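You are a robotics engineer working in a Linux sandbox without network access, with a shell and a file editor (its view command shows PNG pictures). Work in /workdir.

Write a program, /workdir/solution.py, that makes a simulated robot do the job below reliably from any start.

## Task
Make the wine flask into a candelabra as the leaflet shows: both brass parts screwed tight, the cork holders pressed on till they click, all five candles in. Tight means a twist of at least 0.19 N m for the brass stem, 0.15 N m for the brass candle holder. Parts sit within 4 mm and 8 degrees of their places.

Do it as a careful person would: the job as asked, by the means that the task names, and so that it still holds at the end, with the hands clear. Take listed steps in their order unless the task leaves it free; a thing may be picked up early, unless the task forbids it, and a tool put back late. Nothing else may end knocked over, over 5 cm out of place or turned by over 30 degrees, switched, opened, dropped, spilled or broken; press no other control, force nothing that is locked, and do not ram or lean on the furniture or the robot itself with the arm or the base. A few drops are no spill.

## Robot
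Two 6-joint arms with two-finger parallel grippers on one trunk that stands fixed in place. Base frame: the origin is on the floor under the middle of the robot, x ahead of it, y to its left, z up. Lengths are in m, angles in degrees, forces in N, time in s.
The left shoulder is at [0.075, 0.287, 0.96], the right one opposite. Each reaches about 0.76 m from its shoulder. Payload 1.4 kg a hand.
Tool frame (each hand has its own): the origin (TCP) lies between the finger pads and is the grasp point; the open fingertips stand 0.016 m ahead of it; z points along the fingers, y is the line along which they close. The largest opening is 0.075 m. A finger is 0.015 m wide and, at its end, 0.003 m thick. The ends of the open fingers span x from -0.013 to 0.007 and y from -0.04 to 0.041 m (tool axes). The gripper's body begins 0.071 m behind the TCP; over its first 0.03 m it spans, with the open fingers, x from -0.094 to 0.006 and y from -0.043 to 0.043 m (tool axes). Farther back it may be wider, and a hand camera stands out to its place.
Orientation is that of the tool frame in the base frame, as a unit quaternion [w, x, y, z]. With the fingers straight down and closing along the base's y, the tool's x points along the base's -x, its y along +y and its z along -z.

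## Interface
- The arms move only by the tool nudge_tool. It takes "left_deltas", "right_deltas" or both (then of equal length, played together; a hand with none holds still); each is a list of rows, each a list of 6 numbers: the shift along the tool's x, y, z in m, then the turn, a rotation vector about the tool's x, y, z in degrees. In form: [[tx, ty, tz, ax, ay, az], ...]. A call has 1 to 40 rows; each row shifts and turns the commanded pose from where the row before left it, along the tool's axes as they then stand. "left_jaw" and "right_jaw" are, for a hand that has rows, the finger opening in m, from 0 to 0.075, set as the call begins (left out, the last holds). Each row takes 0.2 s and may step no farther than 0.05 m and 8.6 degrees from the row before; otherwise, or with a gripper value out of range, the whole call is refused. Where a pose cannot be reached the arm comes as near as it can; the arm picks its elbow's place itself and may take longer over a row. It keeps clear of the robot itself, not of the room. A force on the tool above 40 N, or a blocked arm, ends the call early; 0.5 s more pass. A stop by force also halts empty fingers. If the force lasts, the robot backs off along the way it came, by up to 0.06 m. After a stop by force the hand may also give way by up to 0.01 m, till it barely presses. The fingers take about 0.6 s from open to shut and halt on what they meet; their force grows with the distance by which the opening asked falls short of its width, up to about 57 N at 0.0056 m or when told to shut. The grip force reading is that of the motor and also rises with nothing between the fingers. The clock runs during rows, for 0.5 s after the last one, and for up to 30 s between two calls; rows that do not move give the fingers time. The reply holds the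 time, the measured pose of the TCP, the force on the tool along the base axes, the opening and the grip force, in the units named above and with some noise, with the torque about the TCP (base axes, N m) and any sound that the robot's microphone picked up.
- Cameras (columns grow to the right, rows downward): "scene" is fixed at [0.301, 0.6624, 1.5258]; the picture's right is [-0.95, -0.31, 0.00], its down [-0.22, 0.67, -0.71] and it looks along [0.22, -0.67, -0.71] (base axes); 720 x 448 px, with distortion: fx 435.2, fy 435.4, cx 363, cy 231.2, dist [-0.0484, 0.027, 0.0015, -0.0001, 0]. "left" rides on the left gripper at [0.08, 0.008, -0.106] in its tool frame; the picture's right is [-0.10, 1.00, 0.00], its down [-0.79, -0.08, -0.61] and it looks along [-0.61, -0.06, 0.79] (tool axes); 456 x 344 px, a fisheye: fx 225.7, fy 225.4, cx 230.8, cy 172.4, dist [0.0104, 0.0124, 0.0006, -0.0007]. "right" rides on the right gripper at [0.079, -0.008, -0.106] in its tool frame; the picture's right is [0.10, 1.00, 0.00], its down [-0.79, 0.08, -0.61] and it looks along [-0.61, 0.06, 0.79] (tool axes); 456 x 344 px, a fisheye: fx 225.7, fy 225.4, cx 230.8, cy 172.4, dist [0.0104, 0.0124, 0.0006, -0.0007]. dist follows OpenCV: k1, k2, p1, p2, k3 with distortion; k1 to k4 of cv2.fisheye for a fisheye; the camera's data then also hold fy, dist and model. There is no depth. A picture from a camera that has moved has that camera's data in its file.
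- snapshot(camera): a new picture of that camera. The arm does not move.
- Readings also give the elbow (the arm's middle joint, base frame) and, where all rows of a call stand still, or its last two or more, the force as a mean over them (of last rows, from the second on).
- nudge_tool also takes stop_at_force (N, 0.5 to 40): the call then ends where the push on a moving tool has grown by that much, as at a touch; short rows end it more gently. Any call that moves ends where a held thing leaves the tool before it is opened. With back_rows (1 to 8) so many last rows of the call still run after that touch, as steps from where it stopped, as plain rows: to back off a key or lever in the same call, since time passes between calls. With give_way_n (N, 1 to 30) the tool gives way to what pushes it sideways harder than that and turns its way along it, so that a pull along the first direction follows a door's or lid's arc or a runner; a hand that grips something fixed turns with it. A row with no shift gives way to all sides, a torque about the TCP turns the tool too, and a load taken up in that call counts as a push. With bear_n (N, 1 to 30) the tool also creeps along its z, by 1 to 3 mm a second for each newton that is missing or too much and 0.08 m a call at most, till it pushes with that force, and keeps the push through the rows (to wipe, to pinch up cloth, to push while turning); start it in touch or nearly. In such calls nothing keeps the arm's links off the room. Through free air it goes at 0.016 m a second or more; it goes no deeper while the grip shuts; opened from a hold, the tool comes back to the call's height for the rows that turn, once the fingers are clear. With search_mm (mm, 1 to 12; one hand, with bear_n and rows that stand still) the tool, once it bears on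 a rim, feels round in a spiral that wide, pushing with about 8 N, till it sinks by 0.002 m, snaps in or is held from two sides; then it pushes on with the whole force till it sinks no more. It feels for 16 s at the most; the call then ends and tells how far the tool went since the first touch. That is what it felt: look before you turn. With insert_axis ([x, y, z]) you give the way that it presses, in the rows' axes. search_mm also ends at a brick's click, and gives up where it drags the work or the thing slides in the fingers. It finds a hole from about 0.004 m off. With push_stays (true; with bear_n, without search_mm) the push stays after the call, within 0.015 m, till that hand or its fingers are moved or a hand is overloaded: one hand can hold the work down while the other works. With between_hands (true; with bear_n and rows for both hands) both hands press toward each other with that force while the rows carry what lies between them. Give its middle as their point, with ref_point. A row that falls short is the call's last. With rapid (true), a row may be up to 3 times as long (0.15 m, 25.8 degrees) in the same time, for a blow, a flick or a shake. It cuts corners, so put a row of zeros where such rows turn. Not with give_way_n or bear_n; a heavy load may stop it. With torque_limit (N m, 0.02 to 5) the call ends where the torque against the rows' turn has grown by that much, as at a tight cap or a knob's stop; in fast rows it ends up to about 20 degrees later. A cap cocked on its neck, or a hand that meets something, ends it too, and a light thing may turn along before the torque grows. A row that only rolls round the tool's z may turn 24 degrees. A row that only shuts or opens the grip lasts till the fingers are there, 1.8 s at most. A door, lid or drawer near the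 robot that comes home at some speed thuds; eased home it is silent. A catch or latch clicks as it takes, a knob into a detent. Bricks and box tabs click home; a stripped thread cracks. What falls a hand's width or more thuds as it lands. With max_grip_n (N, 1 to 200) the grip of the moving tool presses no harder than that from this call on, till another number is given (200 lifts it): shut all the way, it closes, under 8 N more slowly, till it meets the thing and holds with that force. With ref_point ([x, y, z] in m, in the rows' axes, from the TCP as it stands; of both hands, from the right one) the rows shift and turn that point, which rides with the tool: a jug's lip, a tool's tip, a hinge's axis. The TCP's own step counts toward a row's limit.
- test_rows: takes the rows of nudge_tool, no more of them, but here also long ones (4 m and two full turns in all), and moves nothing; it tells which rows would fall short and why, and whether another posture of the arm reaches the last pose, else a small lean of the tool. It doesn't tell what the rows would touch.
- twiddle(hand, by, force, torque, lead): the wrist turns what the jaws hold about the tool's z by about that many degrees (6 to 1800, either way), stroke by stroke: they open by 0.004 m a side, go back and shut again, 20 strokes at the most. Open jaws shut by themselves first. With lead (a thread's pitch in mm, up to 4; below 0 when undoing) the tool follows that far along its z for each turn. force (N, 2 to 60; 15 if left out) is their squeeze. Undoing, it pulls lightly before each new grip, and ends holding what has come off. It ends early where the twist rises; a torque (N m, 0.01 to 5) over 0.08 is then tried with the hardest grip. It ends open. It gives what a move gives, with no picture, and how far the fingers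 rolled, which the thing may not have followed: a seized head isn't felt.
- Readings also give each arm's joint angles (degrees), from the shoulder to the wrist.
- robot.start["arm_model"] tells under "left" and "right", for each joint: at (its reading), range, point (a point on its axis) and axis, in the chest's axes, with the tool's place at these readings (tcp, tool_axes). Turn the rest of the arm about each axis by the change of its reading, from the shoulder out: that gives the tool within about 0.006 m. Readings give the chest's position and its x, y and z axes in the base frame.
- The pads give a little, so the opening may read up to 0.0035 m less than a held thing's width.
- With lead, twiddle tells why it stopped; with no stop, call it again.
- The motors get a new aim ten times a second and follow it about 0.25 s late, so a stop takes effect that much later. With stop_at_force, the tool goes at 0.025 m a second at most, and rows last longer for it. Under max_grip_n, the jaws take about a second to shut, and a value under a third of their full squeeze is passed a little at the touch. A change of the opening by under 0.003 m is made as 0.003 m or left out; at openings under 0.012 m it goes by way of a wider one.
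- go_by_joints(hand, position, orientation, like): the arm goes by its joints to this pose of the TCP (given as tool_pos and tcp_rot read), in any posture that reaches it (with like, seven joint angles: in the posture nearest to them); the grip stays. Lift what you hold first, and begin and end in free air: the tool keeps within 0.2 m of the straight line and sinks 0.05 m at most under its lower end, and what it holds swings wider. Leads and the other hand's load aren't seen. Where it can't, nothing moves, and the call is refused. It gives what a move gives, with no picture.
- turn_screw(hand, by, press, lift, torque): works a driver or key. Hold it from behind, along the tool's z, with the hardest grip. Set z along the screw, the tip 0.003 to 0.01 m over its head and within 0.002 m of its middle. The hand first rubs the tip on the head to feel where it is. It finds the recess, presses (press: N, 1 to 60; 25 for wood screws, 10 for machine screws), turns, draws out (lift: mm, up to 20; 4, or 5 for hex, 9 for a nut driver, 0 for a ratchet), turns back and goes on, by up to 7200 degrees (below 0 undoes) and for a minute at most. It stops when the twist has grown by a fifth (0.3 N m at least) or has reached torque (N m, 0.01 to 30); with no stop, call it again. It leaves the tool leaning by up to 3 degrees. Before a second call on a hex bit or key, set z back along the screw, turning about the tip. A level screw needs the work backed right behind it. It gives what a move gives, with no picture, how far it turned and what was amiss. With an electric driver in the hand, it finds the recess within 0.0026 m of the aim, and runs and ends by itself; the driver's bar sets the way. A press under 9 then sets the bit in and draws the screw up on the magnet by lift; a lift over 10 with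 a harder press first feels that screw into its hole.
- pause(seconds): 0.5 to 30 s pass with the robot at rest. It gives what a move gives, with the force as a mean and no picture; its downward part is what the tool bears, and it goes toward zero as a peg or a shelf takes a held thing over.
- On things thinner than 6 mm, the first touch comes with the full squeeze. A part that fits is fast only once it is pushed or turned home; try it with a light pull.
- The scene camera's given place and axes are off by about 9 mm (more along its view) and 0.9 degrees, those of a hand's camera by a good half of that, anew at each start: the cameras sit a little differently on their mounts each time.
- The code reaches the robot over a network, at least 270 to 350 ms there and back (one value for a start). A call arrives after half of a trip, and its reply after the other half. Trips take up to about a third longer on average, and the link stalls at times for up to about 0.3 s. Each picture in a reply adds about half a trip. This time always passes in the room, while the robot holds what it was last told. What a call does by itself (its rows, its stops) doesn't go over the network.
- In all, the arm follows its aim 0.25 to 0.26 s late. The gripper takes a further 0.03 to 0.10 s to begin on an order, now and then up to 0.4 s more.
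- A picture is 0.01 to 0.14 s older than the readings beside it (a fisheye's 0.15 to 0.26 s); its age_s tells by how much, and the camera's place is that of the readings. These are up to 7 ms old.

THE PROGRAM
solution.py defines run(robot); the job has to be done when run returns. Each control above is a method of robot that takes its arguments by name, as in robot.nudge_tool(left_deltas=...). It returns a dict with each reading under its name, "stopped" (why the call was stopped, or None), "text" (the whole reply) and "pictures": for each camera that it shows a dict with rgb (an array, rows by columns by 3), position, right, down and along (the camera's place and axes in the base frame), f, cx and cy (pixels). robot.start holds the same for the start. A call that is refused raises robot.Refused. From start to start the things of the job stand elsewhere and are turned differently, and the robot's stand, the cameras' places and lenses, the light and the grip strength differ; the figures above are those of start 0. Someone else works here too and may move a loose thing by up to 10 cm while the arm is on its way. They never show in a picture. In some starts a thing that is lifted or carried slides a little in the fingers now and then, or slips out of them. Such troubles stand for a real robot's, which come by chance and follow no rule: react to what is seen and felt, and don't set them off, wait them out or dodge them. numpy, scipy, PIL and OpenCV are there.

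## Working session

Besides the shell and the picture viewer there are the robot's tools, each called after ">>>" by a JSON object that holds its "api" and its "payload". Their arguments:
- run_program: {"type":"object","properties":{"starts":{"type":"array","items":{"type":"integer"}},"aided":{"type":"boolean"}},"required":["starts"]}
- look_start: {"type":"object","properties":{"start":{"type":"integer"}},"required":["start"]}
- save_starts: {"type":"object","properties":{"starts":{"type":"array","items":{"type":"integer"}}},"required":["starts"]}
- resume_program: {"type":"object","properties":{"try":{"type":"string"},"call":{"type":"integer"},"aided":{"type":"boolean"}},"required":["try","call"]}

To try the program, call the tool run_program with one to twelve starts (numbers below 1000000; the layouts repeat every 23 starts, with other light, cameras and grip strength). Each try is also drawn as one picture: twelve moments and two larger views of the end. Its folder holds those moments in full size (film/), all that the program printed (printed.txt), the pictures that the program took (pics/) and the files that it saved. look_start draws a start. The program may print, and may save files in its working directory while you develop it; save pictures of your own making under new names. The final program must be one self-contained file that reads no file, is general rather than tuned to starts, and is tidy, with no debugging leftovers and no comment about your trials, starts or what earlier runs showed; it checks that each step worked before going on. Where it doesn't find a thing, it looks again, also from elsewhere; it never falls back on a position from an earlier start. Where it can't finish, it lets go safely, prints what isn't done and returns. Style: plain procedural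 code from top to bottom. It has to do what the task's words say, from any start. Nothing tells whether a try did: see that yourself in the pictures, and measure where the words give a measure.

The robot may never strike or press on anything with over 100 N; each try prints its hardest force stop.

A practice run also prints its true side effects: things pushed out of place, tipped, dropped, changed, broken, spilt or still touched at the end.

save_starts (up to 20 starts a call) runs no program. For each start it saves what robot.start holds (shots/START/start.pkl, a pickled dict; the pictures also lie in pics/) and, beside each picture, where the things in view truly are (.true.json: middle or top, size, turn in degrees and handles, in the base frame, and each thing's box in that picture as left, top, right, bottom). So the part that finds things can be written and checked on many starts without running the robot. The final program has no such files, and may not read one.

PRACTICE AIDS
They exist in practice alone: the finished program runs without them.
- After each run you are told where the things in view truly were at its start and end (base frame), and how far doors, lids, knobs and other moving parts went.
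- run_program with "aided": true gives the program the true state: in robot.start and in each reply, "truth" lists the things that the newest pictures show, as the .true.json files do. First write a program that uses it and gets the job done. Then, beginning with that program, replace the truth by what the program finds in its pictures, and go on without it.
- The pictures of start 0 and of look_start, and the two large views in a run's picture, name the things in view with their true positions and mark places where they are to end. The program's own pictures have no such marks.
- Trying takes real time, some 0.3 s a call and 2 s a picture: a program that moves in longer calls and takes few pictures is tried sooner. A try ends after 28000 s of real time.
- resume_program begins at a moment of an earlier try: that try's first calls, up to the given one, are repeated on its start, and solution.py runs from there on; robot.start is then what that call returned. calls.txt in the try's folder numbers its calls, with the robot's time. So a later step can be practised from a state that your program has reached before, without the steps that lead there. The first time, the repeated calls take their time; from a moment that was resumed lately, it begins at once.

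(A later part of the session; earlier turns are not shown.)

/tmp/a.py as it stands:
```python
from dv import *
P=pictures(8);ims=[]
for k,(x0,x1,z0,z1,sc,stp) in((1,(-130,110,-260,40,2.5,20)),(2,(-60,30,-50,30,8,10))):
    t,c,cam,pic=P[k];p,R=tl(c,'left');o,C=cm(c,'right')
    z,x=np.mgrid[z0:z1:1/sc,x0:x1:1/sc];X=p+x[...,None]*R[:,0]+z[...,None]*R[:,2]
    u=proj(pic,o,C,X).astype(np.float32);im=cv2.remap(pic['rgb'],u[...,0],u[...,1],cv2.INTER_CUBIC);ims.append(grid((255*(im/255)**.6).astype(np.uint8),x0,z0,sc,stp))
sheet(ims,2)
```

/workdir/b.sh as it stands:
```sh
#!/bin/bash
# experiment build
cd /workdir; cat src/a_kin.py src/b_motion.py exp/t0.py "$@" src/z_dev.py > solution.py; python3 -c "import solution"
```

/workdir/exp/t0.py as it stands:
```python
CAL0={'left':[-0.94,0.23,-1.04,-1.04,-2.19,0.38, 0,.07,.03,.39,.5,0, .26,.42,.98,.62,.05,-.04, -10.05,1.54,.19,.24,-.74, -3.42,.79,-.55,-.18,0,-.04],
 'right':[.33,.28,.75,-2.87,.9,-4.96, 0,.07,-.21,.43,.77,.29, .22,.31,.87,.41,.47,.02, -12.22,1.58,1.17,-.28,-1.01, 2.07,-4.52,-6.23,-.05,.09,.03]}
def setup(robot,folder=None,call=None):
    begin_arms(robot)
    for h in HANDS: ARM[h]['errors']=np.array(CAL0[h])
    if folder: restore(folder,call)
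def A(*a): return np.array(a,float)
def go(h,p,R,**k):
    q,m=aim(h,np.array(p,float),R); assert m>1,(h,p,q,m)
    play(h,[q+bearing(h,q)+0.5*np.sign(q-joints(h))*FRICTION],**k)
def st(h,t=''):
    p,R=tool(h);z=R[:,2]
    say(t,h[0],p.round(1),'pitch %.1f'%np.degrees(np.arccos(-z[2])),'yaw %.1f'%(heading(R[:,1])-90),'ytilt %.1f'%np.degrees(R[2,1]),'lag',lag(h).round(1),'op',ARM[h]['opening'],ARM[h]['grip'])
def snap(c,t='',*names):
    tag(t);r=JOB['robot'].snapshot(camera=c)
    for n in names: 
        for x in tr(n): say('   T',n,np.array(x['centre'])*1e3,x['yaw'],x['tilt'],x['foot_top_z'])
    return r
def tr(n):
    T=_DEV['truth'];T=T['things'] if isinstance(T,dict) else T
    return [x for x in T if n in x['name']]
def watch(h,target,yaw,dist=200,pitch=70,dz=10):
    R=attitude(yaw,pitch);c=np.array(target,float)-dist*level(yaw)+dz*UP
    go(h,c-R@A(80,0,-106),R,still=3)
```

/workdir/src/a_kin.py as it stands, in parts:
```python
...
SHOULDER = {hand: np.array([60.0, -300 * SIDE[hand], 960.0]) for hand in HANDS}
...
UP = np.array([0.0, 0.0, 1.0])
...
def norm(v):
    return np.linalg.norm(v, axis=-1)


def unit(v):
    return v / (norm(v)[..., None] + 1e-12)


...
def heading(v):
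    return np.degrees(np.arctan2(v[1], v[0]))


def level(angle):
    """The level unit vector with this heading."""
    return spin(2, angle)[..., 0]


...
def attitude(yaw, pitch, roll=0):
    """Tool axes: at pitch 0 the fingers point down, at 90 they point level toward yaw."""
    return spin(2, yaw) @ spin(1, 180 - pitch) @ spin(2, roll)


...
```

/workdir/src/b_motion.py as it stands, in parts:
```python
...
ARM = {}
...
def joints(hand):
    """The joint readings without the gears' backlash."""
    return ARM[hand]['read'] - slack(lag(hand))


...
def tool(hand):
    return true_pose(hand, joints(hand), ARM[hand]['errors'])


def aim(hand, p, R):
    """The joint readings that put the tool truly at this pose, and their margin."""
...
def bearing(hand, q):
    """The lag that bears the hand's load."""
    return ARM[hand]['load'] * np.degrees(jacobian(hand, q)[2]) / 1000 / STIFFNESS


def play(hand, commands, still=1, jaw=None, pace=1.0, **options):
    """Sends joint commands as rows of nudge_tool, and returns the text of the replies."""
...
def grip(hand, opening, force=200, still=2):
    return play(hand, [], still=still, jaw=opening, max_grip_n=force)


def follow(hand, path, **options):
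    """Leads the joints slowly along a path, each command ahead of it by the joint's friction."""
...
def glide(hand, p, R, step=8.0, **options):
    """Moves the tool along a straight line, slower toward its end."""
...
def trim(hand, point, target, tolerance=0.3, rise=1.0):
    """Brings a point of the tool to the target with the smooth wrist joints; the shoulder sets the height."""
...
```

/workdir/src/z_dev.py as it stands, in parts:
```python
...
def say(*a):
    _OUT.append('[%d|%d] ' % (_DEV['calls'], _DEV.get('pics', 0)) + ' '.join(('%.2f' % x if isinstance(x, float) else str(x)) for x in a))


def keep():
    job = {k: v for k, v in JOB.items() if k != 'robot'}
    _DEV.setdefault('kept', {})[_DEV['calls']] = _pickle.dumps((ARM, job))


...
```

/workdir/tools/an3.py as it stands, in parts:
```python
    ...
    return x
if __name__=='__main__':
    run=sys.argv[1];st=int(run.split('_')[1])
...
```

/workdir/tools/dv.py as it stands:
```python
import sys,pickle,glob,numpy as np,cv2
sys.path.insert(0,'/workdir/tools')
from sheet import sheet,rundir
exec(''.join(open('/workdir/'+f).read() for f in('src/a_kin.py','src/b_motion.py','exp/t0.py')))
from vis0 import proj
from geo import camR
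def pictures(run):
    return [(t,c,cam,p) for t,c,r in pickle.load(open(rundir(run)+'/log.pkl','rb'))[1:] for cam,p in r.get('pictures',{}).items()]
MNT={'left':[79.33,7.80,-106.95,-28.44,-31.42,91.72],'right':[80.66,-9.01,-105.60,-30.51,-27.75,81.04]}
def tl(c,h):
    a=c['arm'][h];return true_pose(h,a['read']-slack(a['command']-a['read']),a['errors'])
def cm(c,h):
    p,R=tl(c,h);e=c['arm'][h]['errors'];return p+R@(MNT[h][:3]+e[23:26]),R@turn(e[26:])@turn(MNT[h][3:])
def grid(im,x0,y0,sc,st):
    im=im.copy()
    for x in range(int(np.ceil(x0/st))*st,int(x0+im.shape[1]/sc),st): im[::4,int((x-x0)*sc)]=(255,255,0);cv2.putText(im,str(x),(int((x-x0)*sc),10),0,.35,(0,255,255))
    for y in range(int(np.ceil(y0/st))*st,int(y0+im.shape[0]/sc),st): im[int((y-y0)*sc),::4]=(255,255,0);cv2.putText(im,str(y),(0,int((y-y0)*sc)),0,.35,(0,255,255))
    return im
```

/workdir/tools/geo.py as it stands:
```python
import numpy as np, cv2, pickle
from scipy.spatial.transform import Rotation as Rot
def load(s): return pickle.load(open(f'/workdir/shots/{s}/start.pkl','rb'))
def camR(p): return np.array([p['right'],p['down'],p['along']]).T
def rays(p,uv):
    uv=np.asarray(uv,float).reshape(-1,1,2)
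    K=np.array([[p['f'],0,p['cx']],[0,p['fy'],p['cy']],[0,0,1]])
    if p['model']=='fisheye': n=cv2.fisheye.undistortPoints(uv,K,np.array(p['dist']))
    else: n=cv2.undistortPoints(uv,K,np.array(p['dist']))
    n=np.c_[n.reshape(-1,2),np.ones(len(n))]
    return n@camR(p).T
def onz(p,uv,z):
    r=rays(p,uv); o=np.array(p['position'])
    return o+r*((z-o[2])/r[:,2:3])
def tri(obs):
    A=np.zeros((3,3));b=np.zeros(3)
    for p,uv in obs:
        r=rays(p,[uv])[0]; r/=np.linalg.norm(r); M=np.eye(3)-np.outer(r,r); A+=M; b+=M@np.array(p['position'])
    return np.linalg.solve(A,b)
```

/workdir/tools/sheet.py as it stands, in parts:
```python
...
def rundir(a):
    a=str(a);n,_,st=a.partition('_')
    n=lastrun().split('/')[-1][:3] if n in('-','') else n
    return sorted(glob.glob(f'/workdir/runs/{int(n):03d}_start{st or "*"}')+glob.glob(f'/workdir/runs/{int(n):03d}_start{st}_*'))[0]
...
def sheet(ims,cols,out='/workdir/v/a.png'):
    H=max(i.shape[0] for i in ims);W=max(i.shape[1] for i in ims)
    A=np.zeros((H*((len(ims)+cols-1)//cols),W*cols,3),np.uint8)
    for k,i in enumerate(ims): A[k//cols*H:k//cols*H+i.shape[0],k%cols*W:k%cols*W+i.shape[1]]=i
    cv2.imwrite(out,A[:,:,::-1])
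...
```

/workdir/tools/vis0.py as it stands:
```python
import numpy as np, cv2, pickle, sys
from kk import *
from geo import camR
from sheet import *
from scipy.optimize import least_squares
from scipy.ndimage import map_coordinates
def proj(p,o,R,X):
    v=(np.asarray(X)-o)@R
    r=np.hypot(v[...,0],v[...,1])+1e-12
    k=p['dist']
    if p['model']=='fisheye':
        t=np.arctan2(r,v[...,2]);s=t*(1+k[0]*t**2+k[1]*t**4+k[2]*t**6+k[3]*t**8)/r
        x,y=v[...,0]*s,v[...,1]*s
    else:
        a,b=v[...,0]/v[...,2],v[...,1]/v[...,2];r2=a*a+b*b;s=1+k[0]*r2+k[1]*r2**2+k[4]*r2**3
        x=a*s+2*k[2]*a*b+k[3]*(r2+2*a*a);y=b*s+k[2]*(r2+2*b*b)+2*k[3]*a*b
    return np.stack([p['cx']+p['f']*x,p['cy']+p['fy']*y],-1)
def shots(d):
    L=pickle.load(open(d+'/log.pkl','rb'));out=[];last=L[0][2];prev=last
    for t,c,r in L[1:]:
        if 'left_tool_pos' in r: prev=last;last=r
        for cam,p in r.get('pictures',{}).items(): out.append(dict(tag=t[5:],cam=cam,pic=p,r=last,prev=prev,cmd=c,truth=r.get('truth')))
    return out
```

View /workdir/v/a.png

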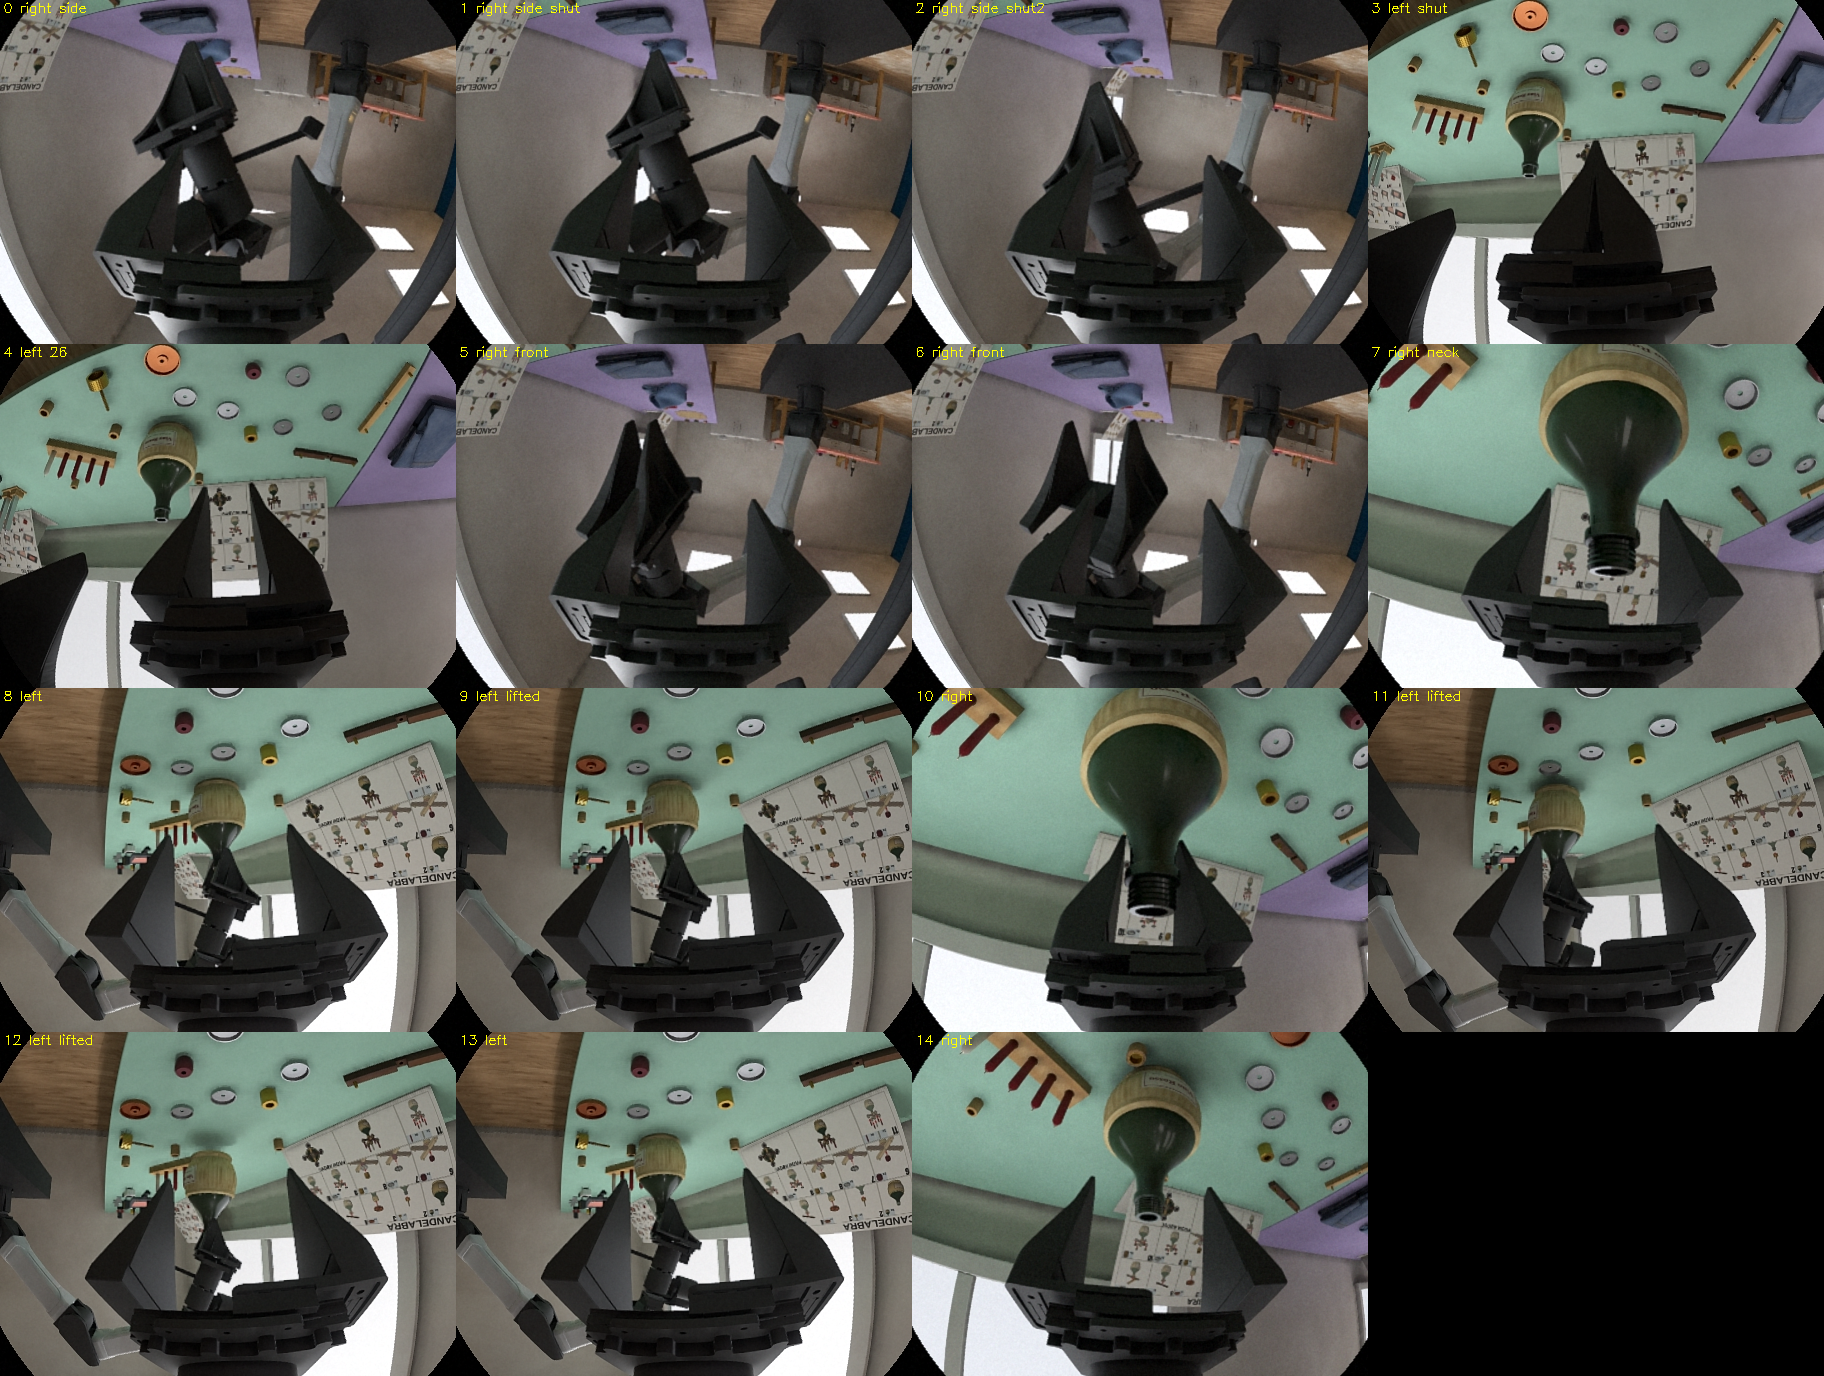

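```bash
cd /workdir && cat > py <<'E'
#!/bin/bash
rm -f /workdir/v/a.png; PYTHONPATH=$PYTHONPATH:/workdir/tools:/workdir OPENBLAS_NUM_THREADS=1 python3 "$@"
E
chmod +x py; ./py /tmp/a.py
```

```text
(no output)
```

View /workdir/v/a.png

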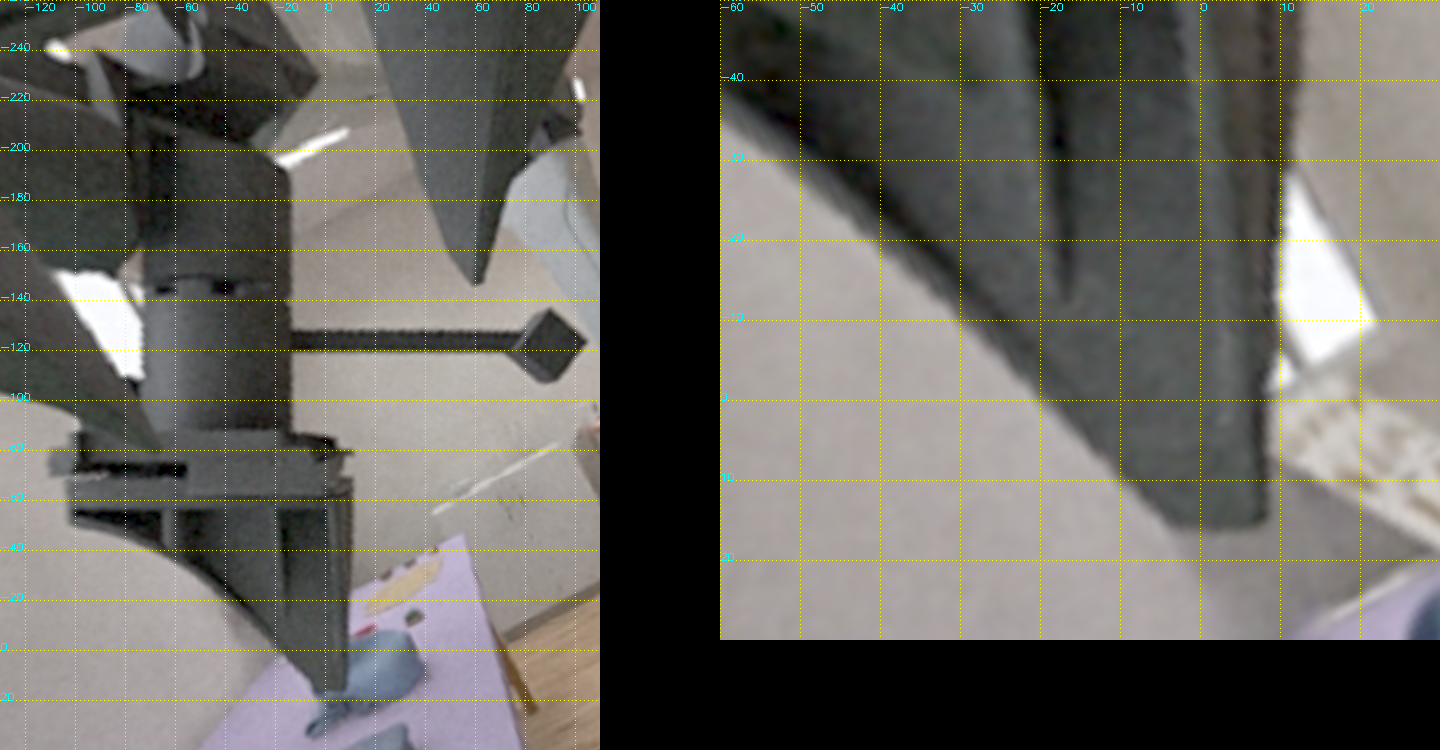

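```bash
cd /workdir && cat >> exp/t0.py <<'E'
def radial(h,c): return heading(np.array(c[:2])-SHOULDER[h][:2])
def to(h,c,R,G=(0,0,0),step=8,fine=True,rise=1.0):
    G=np.array(G,float);glide(h,c-R@G,R,step=step)
    if fine: trim(h,G,c,rise=rise,tolerance=.4)
def pick(h,c,R,G,w,force=25,up=70):
    G=np.array(G,float);go(h,c-R@G+up*UP,R,jaw=min(75,w+22));to(h,c+12*UP,R,G,rise=4);to(h,c,R,G,step=3);st(h,'at');grip(h,0,force);st(h,'got');to(h,c+up*UP,R,G,fine=False)
def put(h,c,R,G,w,up=70):
    G=np.array(G,float);go(h,c-R@G+up*UP,R);to(h,c+8*UP,R,G,rise=4);to(h,c,R,G,step=3,fine=False);grip(h,min(75,w+15));to(h,c+up*UP,R,G,fine=False)
def held(h,name):
    snap(h,name);p,R=tool(h);x=min(tr(name),key=lambda x:norm(np.array(x['centre'])*1e3-p));G=(np.array(x['centre'])*1e3-p)@R
    say('  held',name,G,np.array(x['centre'])*1e3,'yaw',x['yaw'],'tilt',x['tilt']);return G
E
cat > exp/t2.py <<'E'
def run(robot):
    setup(robot)
    h='left';G=(0,0,6)
    pick(h,A(416,35,753),attitude(-37,30),G,26);held(h,'bead');put(h,A(400,210,753),attitude(-15,30),G,26)
    go(h,[300,280,1000],attitude(-50,40))
    h='right';R=attitude(16,25);c=A(569,-151,912)
    go(h,c-70*level(16)+60*UP,R);glide(h,c-30*level(16),R);to(h,c,R,step=4)
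    grip(h,0);st(h)
    ARM[h]['load']=15.5
    glide(h,c+25*UP,R,step=3);st(h,'up')
    d=A(405,0,912);R=attitude(41,25)
    glide(h,d+30*UP,R,step=6);st(h,'over');snap('left')
    glide(h,d+8*UP,R,step=3);st(h,'down');trim(h,A(0,0,0),d+6*UP,1.5,3);st(h,'trim');snap('left')
    glide(h,d-2*UP,R,step=2);st(h,'down')
    for load in (10,5,0):
        ARM[h]['load']=load;q=joints(h);play(h,[q+bearing(h,q)],pace=.15);st(h,load)
    grip(h,75);snap(h);keep();glide(h,d-60*level(41)+60*UP,R);snap(h)
    go(h,[330,-215,960],attitude(0,0))
    c=A(401,-230,758)-28*level(-12);R=attitude(-12,-20)
    pick(h,c,R,(-3,0,2),36,200);G=held(h,'stem');keep()
    go(h,[330,-215,960],attitude(0,20));R=attitude(41,70);go(h,[405,0,985],R);G=held(h,'stem')
    watch('left',[405,0,945],-49,dz=25);snap('left');st(h);keep()
E
./b.sh exp/t2.py
```

```text
(no output)
```

>>> {"api": "run_program", "payload": {"starts": [0], "aided": true}}

```text
start 0: the program ran to its end; ended at 165 s after 76 calls; force stops 0; side effects: wc stem is still touched; picture: runs/009_start0/film.png
truly, at the start (base frame, m): copper drip pan middle [0.374, -0.107, 0.745], turned -138.0 degrees; wooden bead middle [0.416, 0.035, 0.752], turned 34.0 degrees; dark arm middle [0.676, 0.232, 0.753], turned 75.0 degrees; pale arm middle [0.478, 0.315, 0.753], turned -13.0 degrees; tin drip dish middle [0.434, 0.115, 0.744], turned -112.0 degrees; red candle middle [0.588, -0.328, 0.787], turned -126.0 degrees; tin drip dish middle [0.565, 0.098, 0.744], turned -101.0 degrees; red candle middle [0.567, -0.357, 0.787], turned -126.0 degrees; tin drip dish middle [0.507, -0.015, 0.744], turned 17.0 degrees; red candle middle [0.545, -0.386, 0.787], turned -126.0 degrees; tin drip dish middle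 [0.522, 0.201, 0.744], turned 104.0 degrees; red candle middle [0.524, -0.415, 0.787], turned -126.0 degrees; tin drip dish middle [0.46, -0.09, 0.744], turned 11.0 degrees; white candle middle [0.503, -0.444, 0.787], turned -126.0 degrees; brass stem middle [0.401, -0.23, 0.758], turned -12.0 degrees; brass candle holder middle [0.571, 0.027, 0.754], turned -132.0 degrees
truly, at the end (base frame, m): copper drip pan middle [0.374, -0.107, 0.745], turned -138.0 degrees; wooden bead middle [0.4, 0.209, 0.752], turned 54.0 degrees; dark arm middle [0.676, 0.232, 0.753], turned 75.0 degrees; pale arm middle [0.478, 0.315, 0.753], turned -13.0 degrees; tin drip dish middle [0.434, 0.115, 0.744], turned -112.0 degrees; red candle middle [0.588, -0.328, 0.787], turned -126.0 degrees; tin drip dish middle [0.565, 0.098, 0.744], turned -101.0 degrees; red candle middle [0.567, -0.357, 0.787], turned -126.0 degrees; tin drip dish middle [0.507, -0.015, 0.744], turned 17.0 degrees; red candle middle [0.545, -0.386, 0.787], turned -126.0 degrees; tin drip dish middle [0.522, 0.201, 0.744], turned 104.0 degrees; red candle middle [0.524, -0.415, 0.787], turned -126.0 degrees; white candle middle [0.503, -0.444, 0.787], turned -126.0 degrees; brass stem middle [0.409, -0.002, 1.006], turned -154.0 degrees; brass candle holder middle [0.571, 0.027, 0.754], turned -132.0 degrees; cork candle holder middle [0.728, -0.118, 0.754], turned 88.0 degrees
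```

```bash
cd /workdir && cat runs/009_start0/say.txt; ./py tools/sheet.py 9 all 0.8 4
```

```text
[14|0] at l [414.6  37.  758.6] pitch 30.4 yaw -37.0 ytilt 0.3 lag [-0.1  0.6  0.3  2.   0.7  0.4] op 48.00 0.10
[15|0] got l [413.9  36.9 758.7] pitch 30.3 yaw -37.0 ytilt 0.0 lag [-0.1  0.6  0.3  1.8  0.9  0.3] op 23.70 21.80
[17|1]   held bead [1.54 0.19 7.16] [412.  38. 817.] yaw 32.00 tilt 2
[39|1]  r [ 567.6 -151.4  911.5] pitch 24.9 yaw 16.4 ytilt -0.0 lag [-0.1  0.7 -0.4  0.9  0.6 -0.2] op 33.60 56.50
[40|1] up r [ 562.2 -151.8  935.1] pitch 23.7 yaw 15.5 ytilt -0.0 lag [-0.2 -3.1 -6.2 -3.5 -0.1  0.6] op 32.60 57.30
[42|1] over r [398.3  -1.5 930.4] pitch 22.9 yaw 40.8 ytilt 1.3 lag [ 0.5 -7.8 -2.5 -5.8 -0.5  0.6] op 32.50 56.60
[44|2] down r [399.3  -0.1 917. ] pitch 23.8 yaw 41.6 ytilt 0.8 lag [ 0.3 -7.4 -2.3 -6.6  0.5 -0.5] op 32.50 57.20
[46|2] trim r [404.    0.3 917. ] pitch 24.6 yaw 41.2 ytilt -0.3 lag [ 0.1 -5.3 -2.8 -7.   1.  -0.2] op 32.50 57.20
[48|3] down r [408.7   1.5 915.2] pitch 25.7 yaw 40.9 ytilt 0.1 lag [-0.3 -5.4 -1.1 -6.4 -1.6  1.2] op 32.50 57.10
[49|3] 10 r [408.9   2.  914.5] pitch 25.8 yaw 40.8 ytilt -0.0 lag [-0.1 -3.1 -2.3 -2.7 -0.6  0.1] op 32.50 56.50
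[50|3] 5 r [408.4   1.7 913.5] pitch 25.6 yaw 40.9 ytilt -0.1 lag [-0.  -1.6 -1.1 -1.5 -0.2  0.2] op 32.50 57.10
[51|3] 0 r [409.6   0.5 913.6] pitch 25.6 yaw 40.8 ytilt -0.2 lag [ 0.1 -0.   0.1 -0.  -0.   0.1] op 32.50 57.30
[68|5] at r [ 371.4 -223.4  760.8] pitch 19.9 yaw -11.8 ytilt 0.7 lag [ 0.1  0.5 -0.4  1.  -1.1 -0.2] op 58.00 0.00
[69|5] got r [ 370.7 -223.1  761.2] pitch 20.0 yaw -11.8 ytilt 0.7 lag [ 0.   0.5 -0.4  0.9 -1.1 -0.2] op 34.60 57.20
[71|6]   held stem [-29.47   3.1   -7.07] [ 403. -230.  824.] yaw 78.00 tilt 90
[74|7]   held stem [-28.74  -0.36  -3.89] [ 409.   -2. 1006.] yaw -154.00 tilt 4
[76|8]  r [403.7  -6.1 979.3] pitch 68.0 yaw 40.2 ytilt -0.2 lag [ 0.3  0.9  0.6 -2.9 -0.8 -0.3] op 34.50 56.90
[76|8] real 96.62 cpu 0.61
8
```

View /workdir/v/a.png

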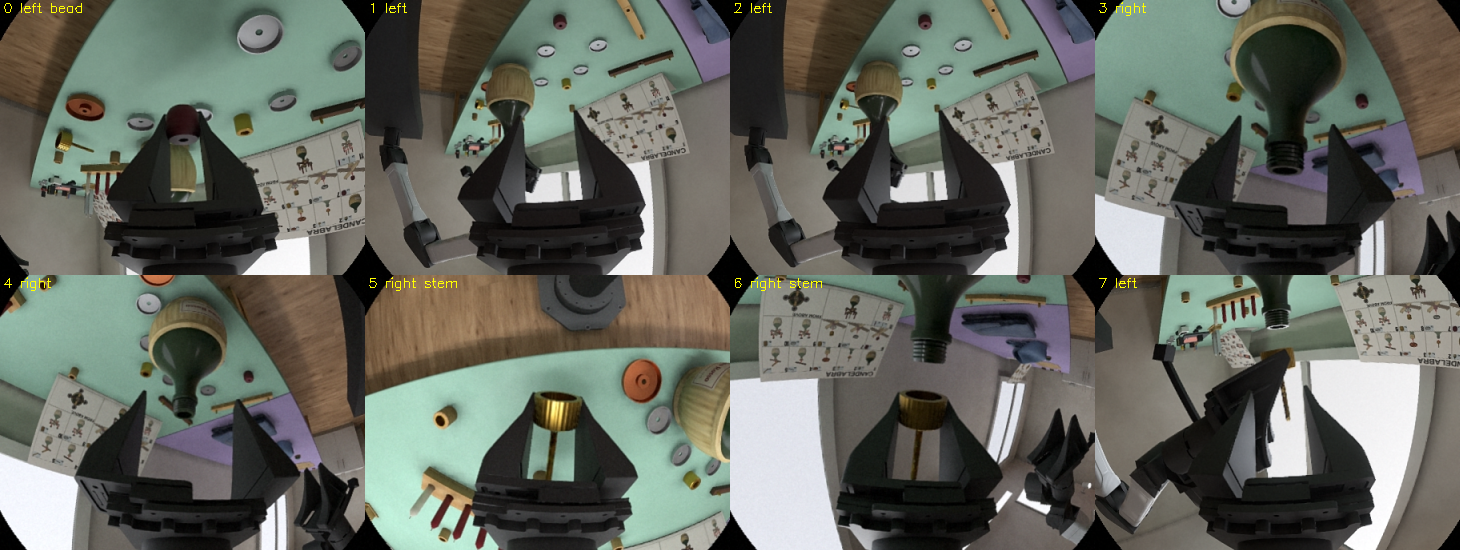

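```bash
cd /workdir && cat > tools/side.py <<'E'
from dv import *
def side(c,cam,pic,at,w,z0,z1,sc,stp=10,g=.7):
    o,C=cm(c,cam);at=np.r_[at,0.];d=unit((at-o)*[1,1,0]);e=np.cross(d,UP)
    z,x=np.mgrid[-z1:-z0:1/sc,-w:w:1/sc];X=at+x[...,None]*e-z[...,None]*UP
    u=proj(pic,o,C,X).astype(np.float32);im=cv2.remap(pic['rgb'],u[...,0],u[...,1],cv2.INTER_CUBIC)
    im=(255*(im/255)**g).astype(np.uint8)
    return (grid(im,-w,-z1,sc,stp) if stp else im),e
if __name__=='__main__':
    P=pictures(sys.argv[1]);ims=[]
    for k in eval(sys.argv[2]):
        im,e=side(*P[k][1:],*eval(sys.argv[3]));cv2.putText(im,f'{k} {P[k][2][0]} {P[k][0][5:]} r={e[0]:.2f},{e[1]:.2f}',(3,im.shape[0]-5),0,0.45,(255,255,0),1);ims.append(im)
    sheet(ims,int(sys.argv[4]))
E
./py tools/side.py 9 "[6,7]" "(409,0),40,880,1060,5" 2
```

```text
(no output)
```

View /workdir/v/a.png

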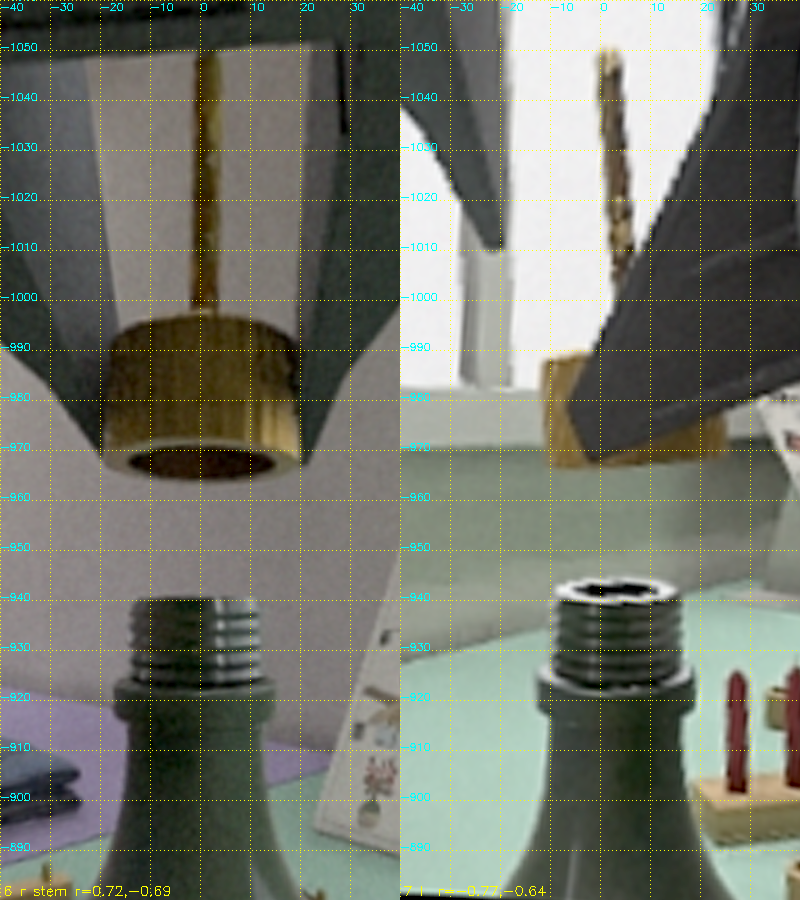

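```bash
cd /workdir && cat > exp/t3.py <<'E'
def run(robot):
    setup(robot,'009_start0',76)
    h='right';R=attitude(41,71.5);G=A(-28.8,-0.2,-3.9);c=A(408.7,0.3,41)
    to(h,c+944*UP,R,G);held(h,'stem');snap('left')
    for z in (938,934,930):
        to(h,c+z*UP,R,G,step=2,fine=False);st(h,z);held(h,'stem')
    snap('left');grip(h,55);snap('left','free','stem');keep()
    glide(h,A(380,-25,970),attitude(41,45));glide(h,A(405,-2,975),attitude(41,15))
    G=A(-1,0,6);c=A(408.7,0.3,950)
    for k in range(2):
        y0=tool(h)[1];y0=heading(y0[:,1])-90
        follow(h,[aim(h,c-attitude(y,15)@G,attitude(y,15))[0] for y in np.linspace(y0,41+90,20)]);trim(h,G,c);st(h,'open');snap('left','','stem')
        grip(h,0,25);st(h,'shut')
        for y0 in (131,86,41,-4):
            follow(h,[aim(h,c-2*UP-attitude(y,15)@G,attitude(y,15))[0] for y in np.linspace(y0,y0-45,8)[1:]]);st(h,y0-45);snap('left','','stem')
        grip(h,50);keep()
E
./b.sh exp/t3.py
```

```text
(no output)
```

>>> {"api": "resume_program", "payload": {"try": "009_start0", "call": 76, "aided": true}}

```text
start 0: the program ran to its end; ended at 271 s after 57 calls; force stops 0; side effects: wc stem is still touched; picture: runs/010_start0/film.png
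truly, at the start (base frame, m): copper drip pan middle [0.374, -0.107, 0.745], turned -138.0 degrees; wooden bead middle [0.416, 0.035, 0.752], turned 34.0 degrees; dark arm middle [0.676, 0.232, 0.753], turned 75.0 degrees; pale arm middle [0.478, 0.315, 0.753], turned -13.0 degrees; tin drip dish middle [0.434, 0.115, 0.744], turned -112.0 degrees; red candle middle [0.588, -0.328, 0.787], turned -126.0 degrees; tin drip dish middle [0.565, 0.098, 0.744], turned -101.0 degrees; red candle middle [0.567, -0.357, 0.787], turned -126.0 degrees; tin drip dish middle [0.507, -0.015, 0.744], turned 17.0 degrees; red candle middle [0.545, -0.386, 0.787], turned -126.0 degrees; tin drip dish middle [0.522, 0.201, 0.744], turned 104.0 degrees; red candle middle [0.524, -0.415, 0.787], turned -126.0 degrees; tin drip dish middle [0.46, -0.09, 0.744], turned 11.0 degrees; white candle middle [0.503, -0.444, 0.787], turned -126.0 degrees; brass stem middle [0.401, -0.23, 0.758], turned -12.0 degrees; brass candle holder middle [0.571, 0.027, 0.754], turned -132.0 degrees
truly, at the end (base frame, m): copper drip pan middle [0.374, -0.107, 0.745], turned -138.0 degrees; wooden bead middle [0.4, 0.209, 0.752], turned 54.0 degrees; dark arm middle [0.676, 0.232, 0.753], turned 75.0 degrees; pale arm middle [0.478, 0.315, 0.753], turned -13.0 degrees; tin drip dish middle [0.434, 0.115, 0.744], turned -112.0 degrees; red candle middle [0.588, -0.328, 0.787], turned -126.0 degrees; tin drip dish middle [0.565, 0.098, 0.744], turned -101.0 degrees; red candle middle [0.567, -0.357, 0.787], turned -126.0 degrees; tin drip dish middle [0.507, -0.015, 0.744], turned 17.0 degrees; red candle middle [0.545, -0.386, 0.787], turned -126.0 degrees; tin drip dish middle [0.522, 0.201,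 0.744], turned 104.0 degrees; red candle middle [0.524, -0.415, 0.787], turned -126.0 degrees; white candle middle [0.503, -0.444, 0.787], turned -126.0 degrees; brass stem middle [0.408, 0.0, 0.967], turned -84.0 degrees; brass candle holder middle [0.571, 0.027, 0.754], turned -132.0 degrees; cork candle holder middle [0.728, -0.118, 0.754], turned 88.0 degrees
```

```bash
cd /workdir && ls runs | tail -1; cat runs/010*/say.txt; ./py tools/side.py 10 "[0,1,2,4,5,6,7,11,12,16]" "(409,0),35,905,1025,4" 5
```

```text
010_start0
[84|1]   held stem [-28.72   1.74  -4.09] [407.   0. 983.] yaw -153.00 tilt 1
[86|2] 938 r [404.4  -3.5 946.8] pitch 71.2 yaw 41.0 ytilt -0.3 lag [ 0.4  1.1  1.  -1.2  0.5  1.2] op 34.50 56.50
[87|3]   held stem [-29.22   0.13  -4.71] [408.   0. 976.] yaw -154.00 tilt 1
[88|3] 934 r [404.3  -3.7 945.7] pitch 71.5 yaw 40.9 ytilt 0.0 lag [-0.4  1.2  0.9 -0.9 -0.7  0.9] op 34.50 57.00
[89|4]   held stem [-29.48  -1.01  -4.25] [409.  -1. 975.] yaw -153.00 tilt 1
[90|4] 930 r [404.4  -4.  943.7] pitch 71.9 yaw 41.1 ytilt 0.2 lag [-0.2  1.5  0.8 -0.5 -0.3  0.7] op 34.50 57.20
[91|5]   held stem [-29.32   0.06  -4.68] [408.  -1. 973.] yaw -153.00 tilt 1
[94|7]    T stem [409.   0. 970.] -153.00 0 [0.929, 1.011]
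[103|7] open r [448.3  18.3 958.4] pitch 22.1 yaw -238.7 ytilt -8.8 lag [ 0.3 -2.3 -0.1  1.7 -3.2 -0.8] op 54.30 0.10
[104|8]    T stem [452.  11. 975.] -150.00 11 [0.93, 1.019]
[105|8] shut r [441.4  14.6 957.4] pitch 21.9 yaw -239.3 ytilt -6.8 lag [ 0.3 -2.2 -0.2  0.1 -2.7 -1.3] op 37.40 21.80
[106|8] 86 r [412.6  -2.6 957. ] pitch 16.1 yaw 86.3 ytilt -0.9 lag [ 0.9 -1.3  0.9 -0.4  0.6  1.9] op 32.50 20.60
[107|9]    T stem [413. -14. 972.] 178.00 4 [0.93, 1.014]
[108|9] 41 r [417.7   6.5 954.5] pitch 18.4 yaw 41.0 ytilt -1.2 lag [ 0.4 -1.2  0.4  2.9 -0.4  1.5] op 32.10 21.20
[109|10]    T stem [409.   0. 969.] 133.00 0 [0.928, 1.01]
[110|10] -4 r [419.7  -2.3 953.7] pitch 18.6 yaw -5.2 ytilt -0.4 lag [ 0.7  1.8 -1.6  3.3 -2.3  1.2] op 31.80 21.80
[111|11]    T stem [409.   0. 969.] 89.00 0 [0.928, 1.01]
[112|11] -49 r [417.9  -9.3 953.3] pitch 18.4 yaw -40.1 ytilt -0.7 lag [ 1.1  3.  -4.  -3.9 -2.7 11.2] op 31.20 21.30
[113|12]    T stem [409.  -1. 969.] 52.00 0 [0.927, 1.01]
[122|12] open r [451.2  22.  960.8] pitch 21.3 yaw -235.5 ytilt -10.5 lag [ 0.3 -0.5 -0.6  1.9 -3.  -0.8] op 50.00 0.00
[123|13]    T stem [454.  25. 974.] 83.00 13 [0.928, 1.019]
[124|13] shut r [440.8  12.4 959.9] pitch 20.1 yaw -237.4 ytilt -7.1 lag [ 0.5 -0.3 -0.7 -1.  -2.8 -2.5] op 37.80 22.00
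[125|13] 86 r [412.9  -7.1 959.3] pitch 15.8 yaw 84.5 ytilt -0.4 lag [ 1.1 -1.3  1.1 -1.2  0.4  0.9] op 34.60 21.90
[126|14]    T stem [414.  -5. 970.] 39.00 2 [0.928, 1.011]
[127|14] 41 r [406.6  -2.  956.8] pitch 15.4 yaw 41.3 ytilt 0.1 lag [ 0.7 -1.   0.9 -1.2  0.6  1.4] op 34.60 21.70
[128|15]    T stem [408.   0. 968.] -5.00 0 [0.927, 1.009]
[129|15] -4 r [406.1  -0.7 956.3] pitch 15.6 yaw -4.0 ytilt 0.1 lag [ 0.6  2.  -2.   1.8  0.3  1.3] op 34.60 22.10
[130|16]    T stem [408.   0. 968.] -50.00 0 [0.927, 1.009]
[131|16] -49 r [407.2   0.5 955.6] pitch 14.9 yaw -39.2 ytilt -0.3 lag [ 0.8  3.1 -3.5 -4.8  0.7 11.6] op 34.60 21.90
[132|17]    T stem [409.  -2. 968.] -84.00 0 [0.926, 1.009]
[133|17] real 92.29 cpu 0.53
```

View /workdir/v/a.png

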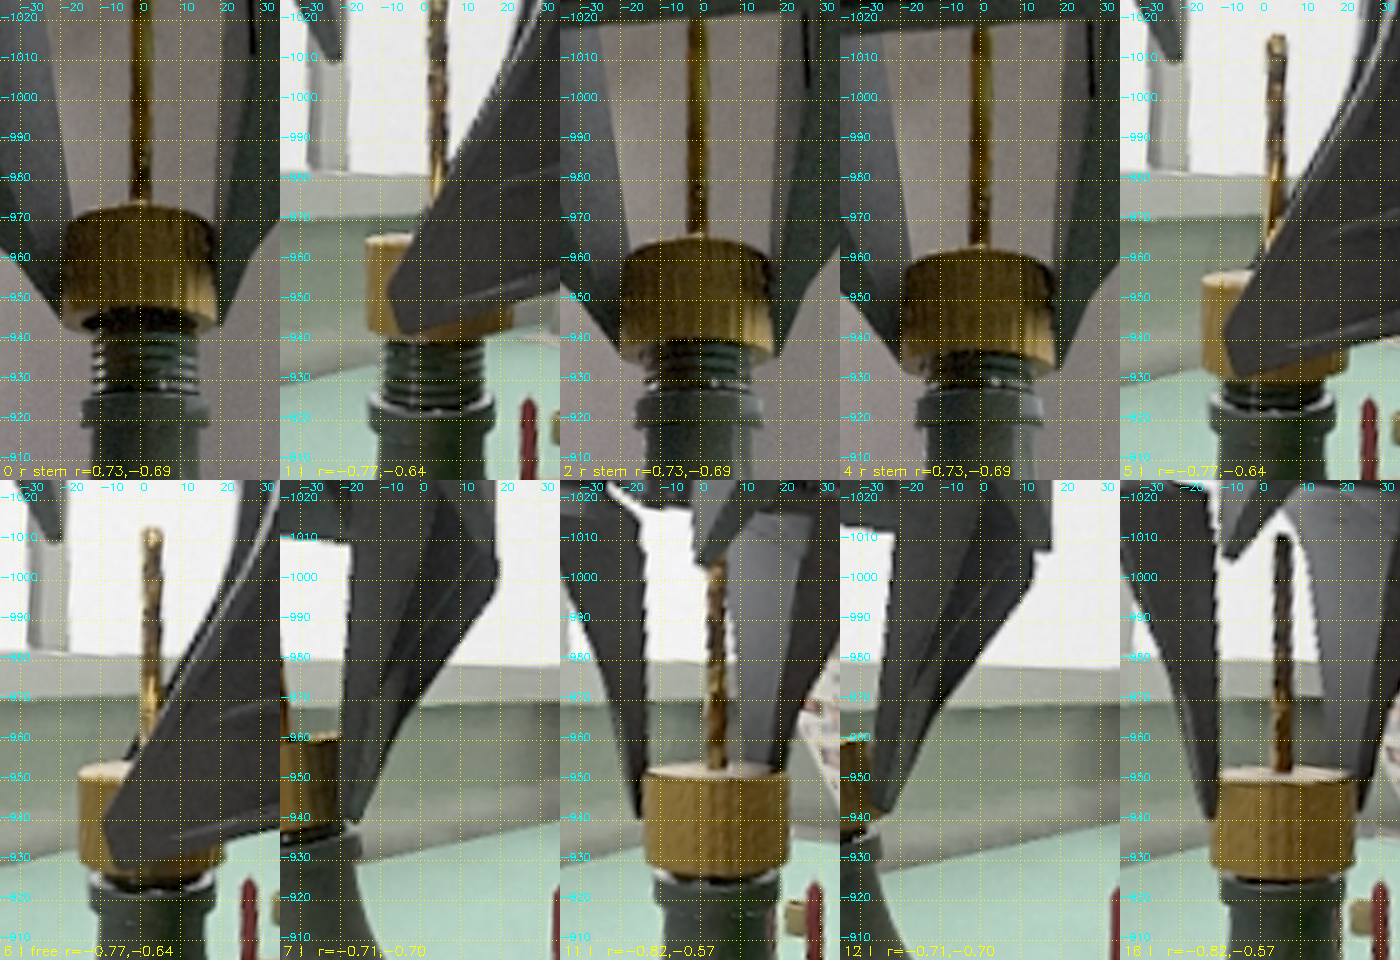

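```bash
cd /workdir && cat > tools/calls.py <<'E'
from dv import *
np.set_printoptions(precision=1,suppress=True,linewidth=220,floatmode='fixed',sign=' ')
L=pickle.load(open(rundir(sys.argv[1])+'/log.pkl','rb'));a,b=int(sys.argv[2]),int(sys.argv[3]);t0=L[0][2]['t']
for i,(t,c,r) in enumerate(L[1:],1):
    if 't' not in r:
        if a<=c['call']<=b: print(c['call'],t,c['args'])
        continue
    if a<=c['call']<=b:
        h='left' if 'left_deltas' in c['args'] else 'right';n=len(c['args'].get(h+'_deltas',[]));q=np.delete(r[h+'_joint angles'],2)
        nx=L[min(i+1,len(L)-1)][1]
        print(c['call'],h[0],n,'dt %.1f'%(r['t']-t0-.2*n),tl(nx,h)[0],'lag',nx['arm'][h]['command']-q,'F',np.array(r[h+'_force']),'op %.1f'%(r[h+'_opening']*1e3),r[h+'_gripper_force'],r['stopped'] or '',*([q] if len(sys.argv)>4 else []))
    t0=r['t']
E
./py tools/calls.py 10 95 103; sed -n '18,22p' runs/010_start0/calls.txt | cut -c1-300
```

```text
95 r 22 dt 1.3 [379.9 -27.0 968.2] lag [ 0.6  1.7 -2.0  1.3  0.7 -0.2] F [-4.5 -4.1 -1.7] op 54.5 0.0 
96 r 25 dt 0.8 [405.0  -3.6 975.2] lag [ 0.5  2.1 -2.3  1.5  0.6  0.7] F [-8.5 -8.1 -4.2] op 54.5 0.0 
97 r 22 dt 0.8 [ 452.5   22.9  962.9] lag [ 0.3  2.3 -1.7  1.7  0.2 -4.1] F [-5.9 -1.5 -0.3] op 54.2 0.1 
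98 r 5 dt 0.7 [ 451.7   22.1  962.3] lag [ 0.2  2.5 -0.8  1.8 -2.3 -1.1] F [ 0.5 -0.3  1.6] op 54.3 0.1 
99 r 5 dt 0.9 [ 450.2   21.4  958.5] lag [ 0.5  2.4 -0.6  1.7 -2.4 -1.3] F [ 2.7  0.2  2.9] op 54.3 0.0 
100 r 5 dt 0.9 [ 450.0   20.0  958.8] lag [ 0.3 -1.8 -0.8  1.9 -3.2 -1.1] F [ 7.5  3.7 -1.1] op 54.3 0.0 
101 r 5 dt 0.8 [ 449.5   19.1  958.5] lag [ 0.4 -1.9 -0.7  1.9 -3.0 -0.9] F [ 10.8   5.9   0.8] op 54.4 0.1 
102 r 5 dt 0.8 [ 448.4   18.5  958.2] lag [ 0.3 -2.0 -0.5  1.8 -3.1 -0.8] F [ 8.3  4.7 -0.9] op 54.3 0.0 
103 r 5 dt 0.8 [ 448.3   18.3  958.4] lag [ 0.3 -2.3 -0.1  1.7 -3.3 -0.8] F [ 7.7  4.0 -2.0] op 54.3 0.1 
18 37.1 s nudge_tool
19 40.7 s nudge_tool
20 42.5 s nudge_tool
21 44.3 s nudge_tool
22 46.1 s nudge_tool
```

```bash
cd /workdir && cat > /tmp/a.py <<'E'
from dv import *
np.set_printoptions(precision=0,suppress=True,linewidth=220)
h='right';ARM[h]=dict(errors=np.array(CAL0[h]))
for y in (131,110,86,41,-4,-49): print(y,aim(h,A(408,0,956),attitude(y,15)))
for c in ((408,0),(380,0),(400,-50)):
  for z in (950,1015):
    for P in (15,25,35,45,60,75):
        ok=[y for y in range(-120,121,5) if aim(h,A(*c,z),attitude(radial(h,c)+y,P))[1]>3]
        print(c,z,P,ok[:1],ok[-1:],end='; ')
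    print()
E
./py /tmp/a.py
```

```text
131 (array([ 39.,  52.,  34.,  98.,  73., -87.]), np.float64(-9.687023299253994))
110 (array([ 39.,  48.,  41.,  89.,  74., -65.]), np.float64(-0.7474072331063581))
86 (array([ 39.,  45.,  47.,  81.,  77., -41.]), np.float64(7.297699134823986))
41 (array([39., 43., 51., 74., 88.,  4.]), np.float64(13.884203970223297))
-4 (array([39., 45., 47., 80., 98., 48.]), np.float64(8.107355816090404))
-49 (array([ 39.,  51.,  35.,  96., 103.,  93.]), np.float64(-8.17137424775872))
(408, 0) 950 15 [-65] [60]; (408, 0) 950 25 [-75] [75]; (408, 0) 950 35 [-80] [75]; (408, 0) 950 45 [-80] [75]; (408, 0) 950 60 [-75] [75]; (408, 0) 950 75 [-75] [70]; 
(408, 0) 1015 15 [] []; (408, 0) 1015 25 [-50] [45]; (408, 0) 1015 35 [-60] [60]; (408, 0) 1015 45 [-70] [65]; (408, 0) 1015 60 [-70] [70]; (408, 0) 1015 75 [-70] [70]; 
(380, 0) 950 15 [-80] [80]; (380, 0) 950 25 [-80] [80]; (380, 0) 950 35 [-80] [80]; (380, 0) 950 45 [-80] [80]; (380, 0) 950 60 [-80] [75]; (380, 0) 950 75 [-75] [70]; 
(380, 0) 1015 15 [] []; (380, 0) 1015 25 [-55] [55]; (380, 0) 1015 35 [-65] [65]; (380, 0) 1015 45 [-70] [65]; (380, 0) 1015 60 [-70] [70]; (380, 0) 1015 75 [-70] [70]; 
(400, -50) 950 15 [-90] [85]; (400, -50) 950 25 [-85] [85]; (400, -50) 950 35 [-85] [80]; (400, -50) 950 45 [-80] [80]; (400, -50) 950 60 [-80] [75]; (400, -50) 950 75 [-75] [70]; 
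(400, -50) 1015 15 [-25] [25]; (400, -50) 1015 25 [-60] [60]; (400, -50) 1015 35 [-70] [65]; (400, -50) 1015 45 [-70] [70]; (400, -50) 1015 60 [-75] [70]; (400, -50) 1015 75 [-70] [70]; 
```

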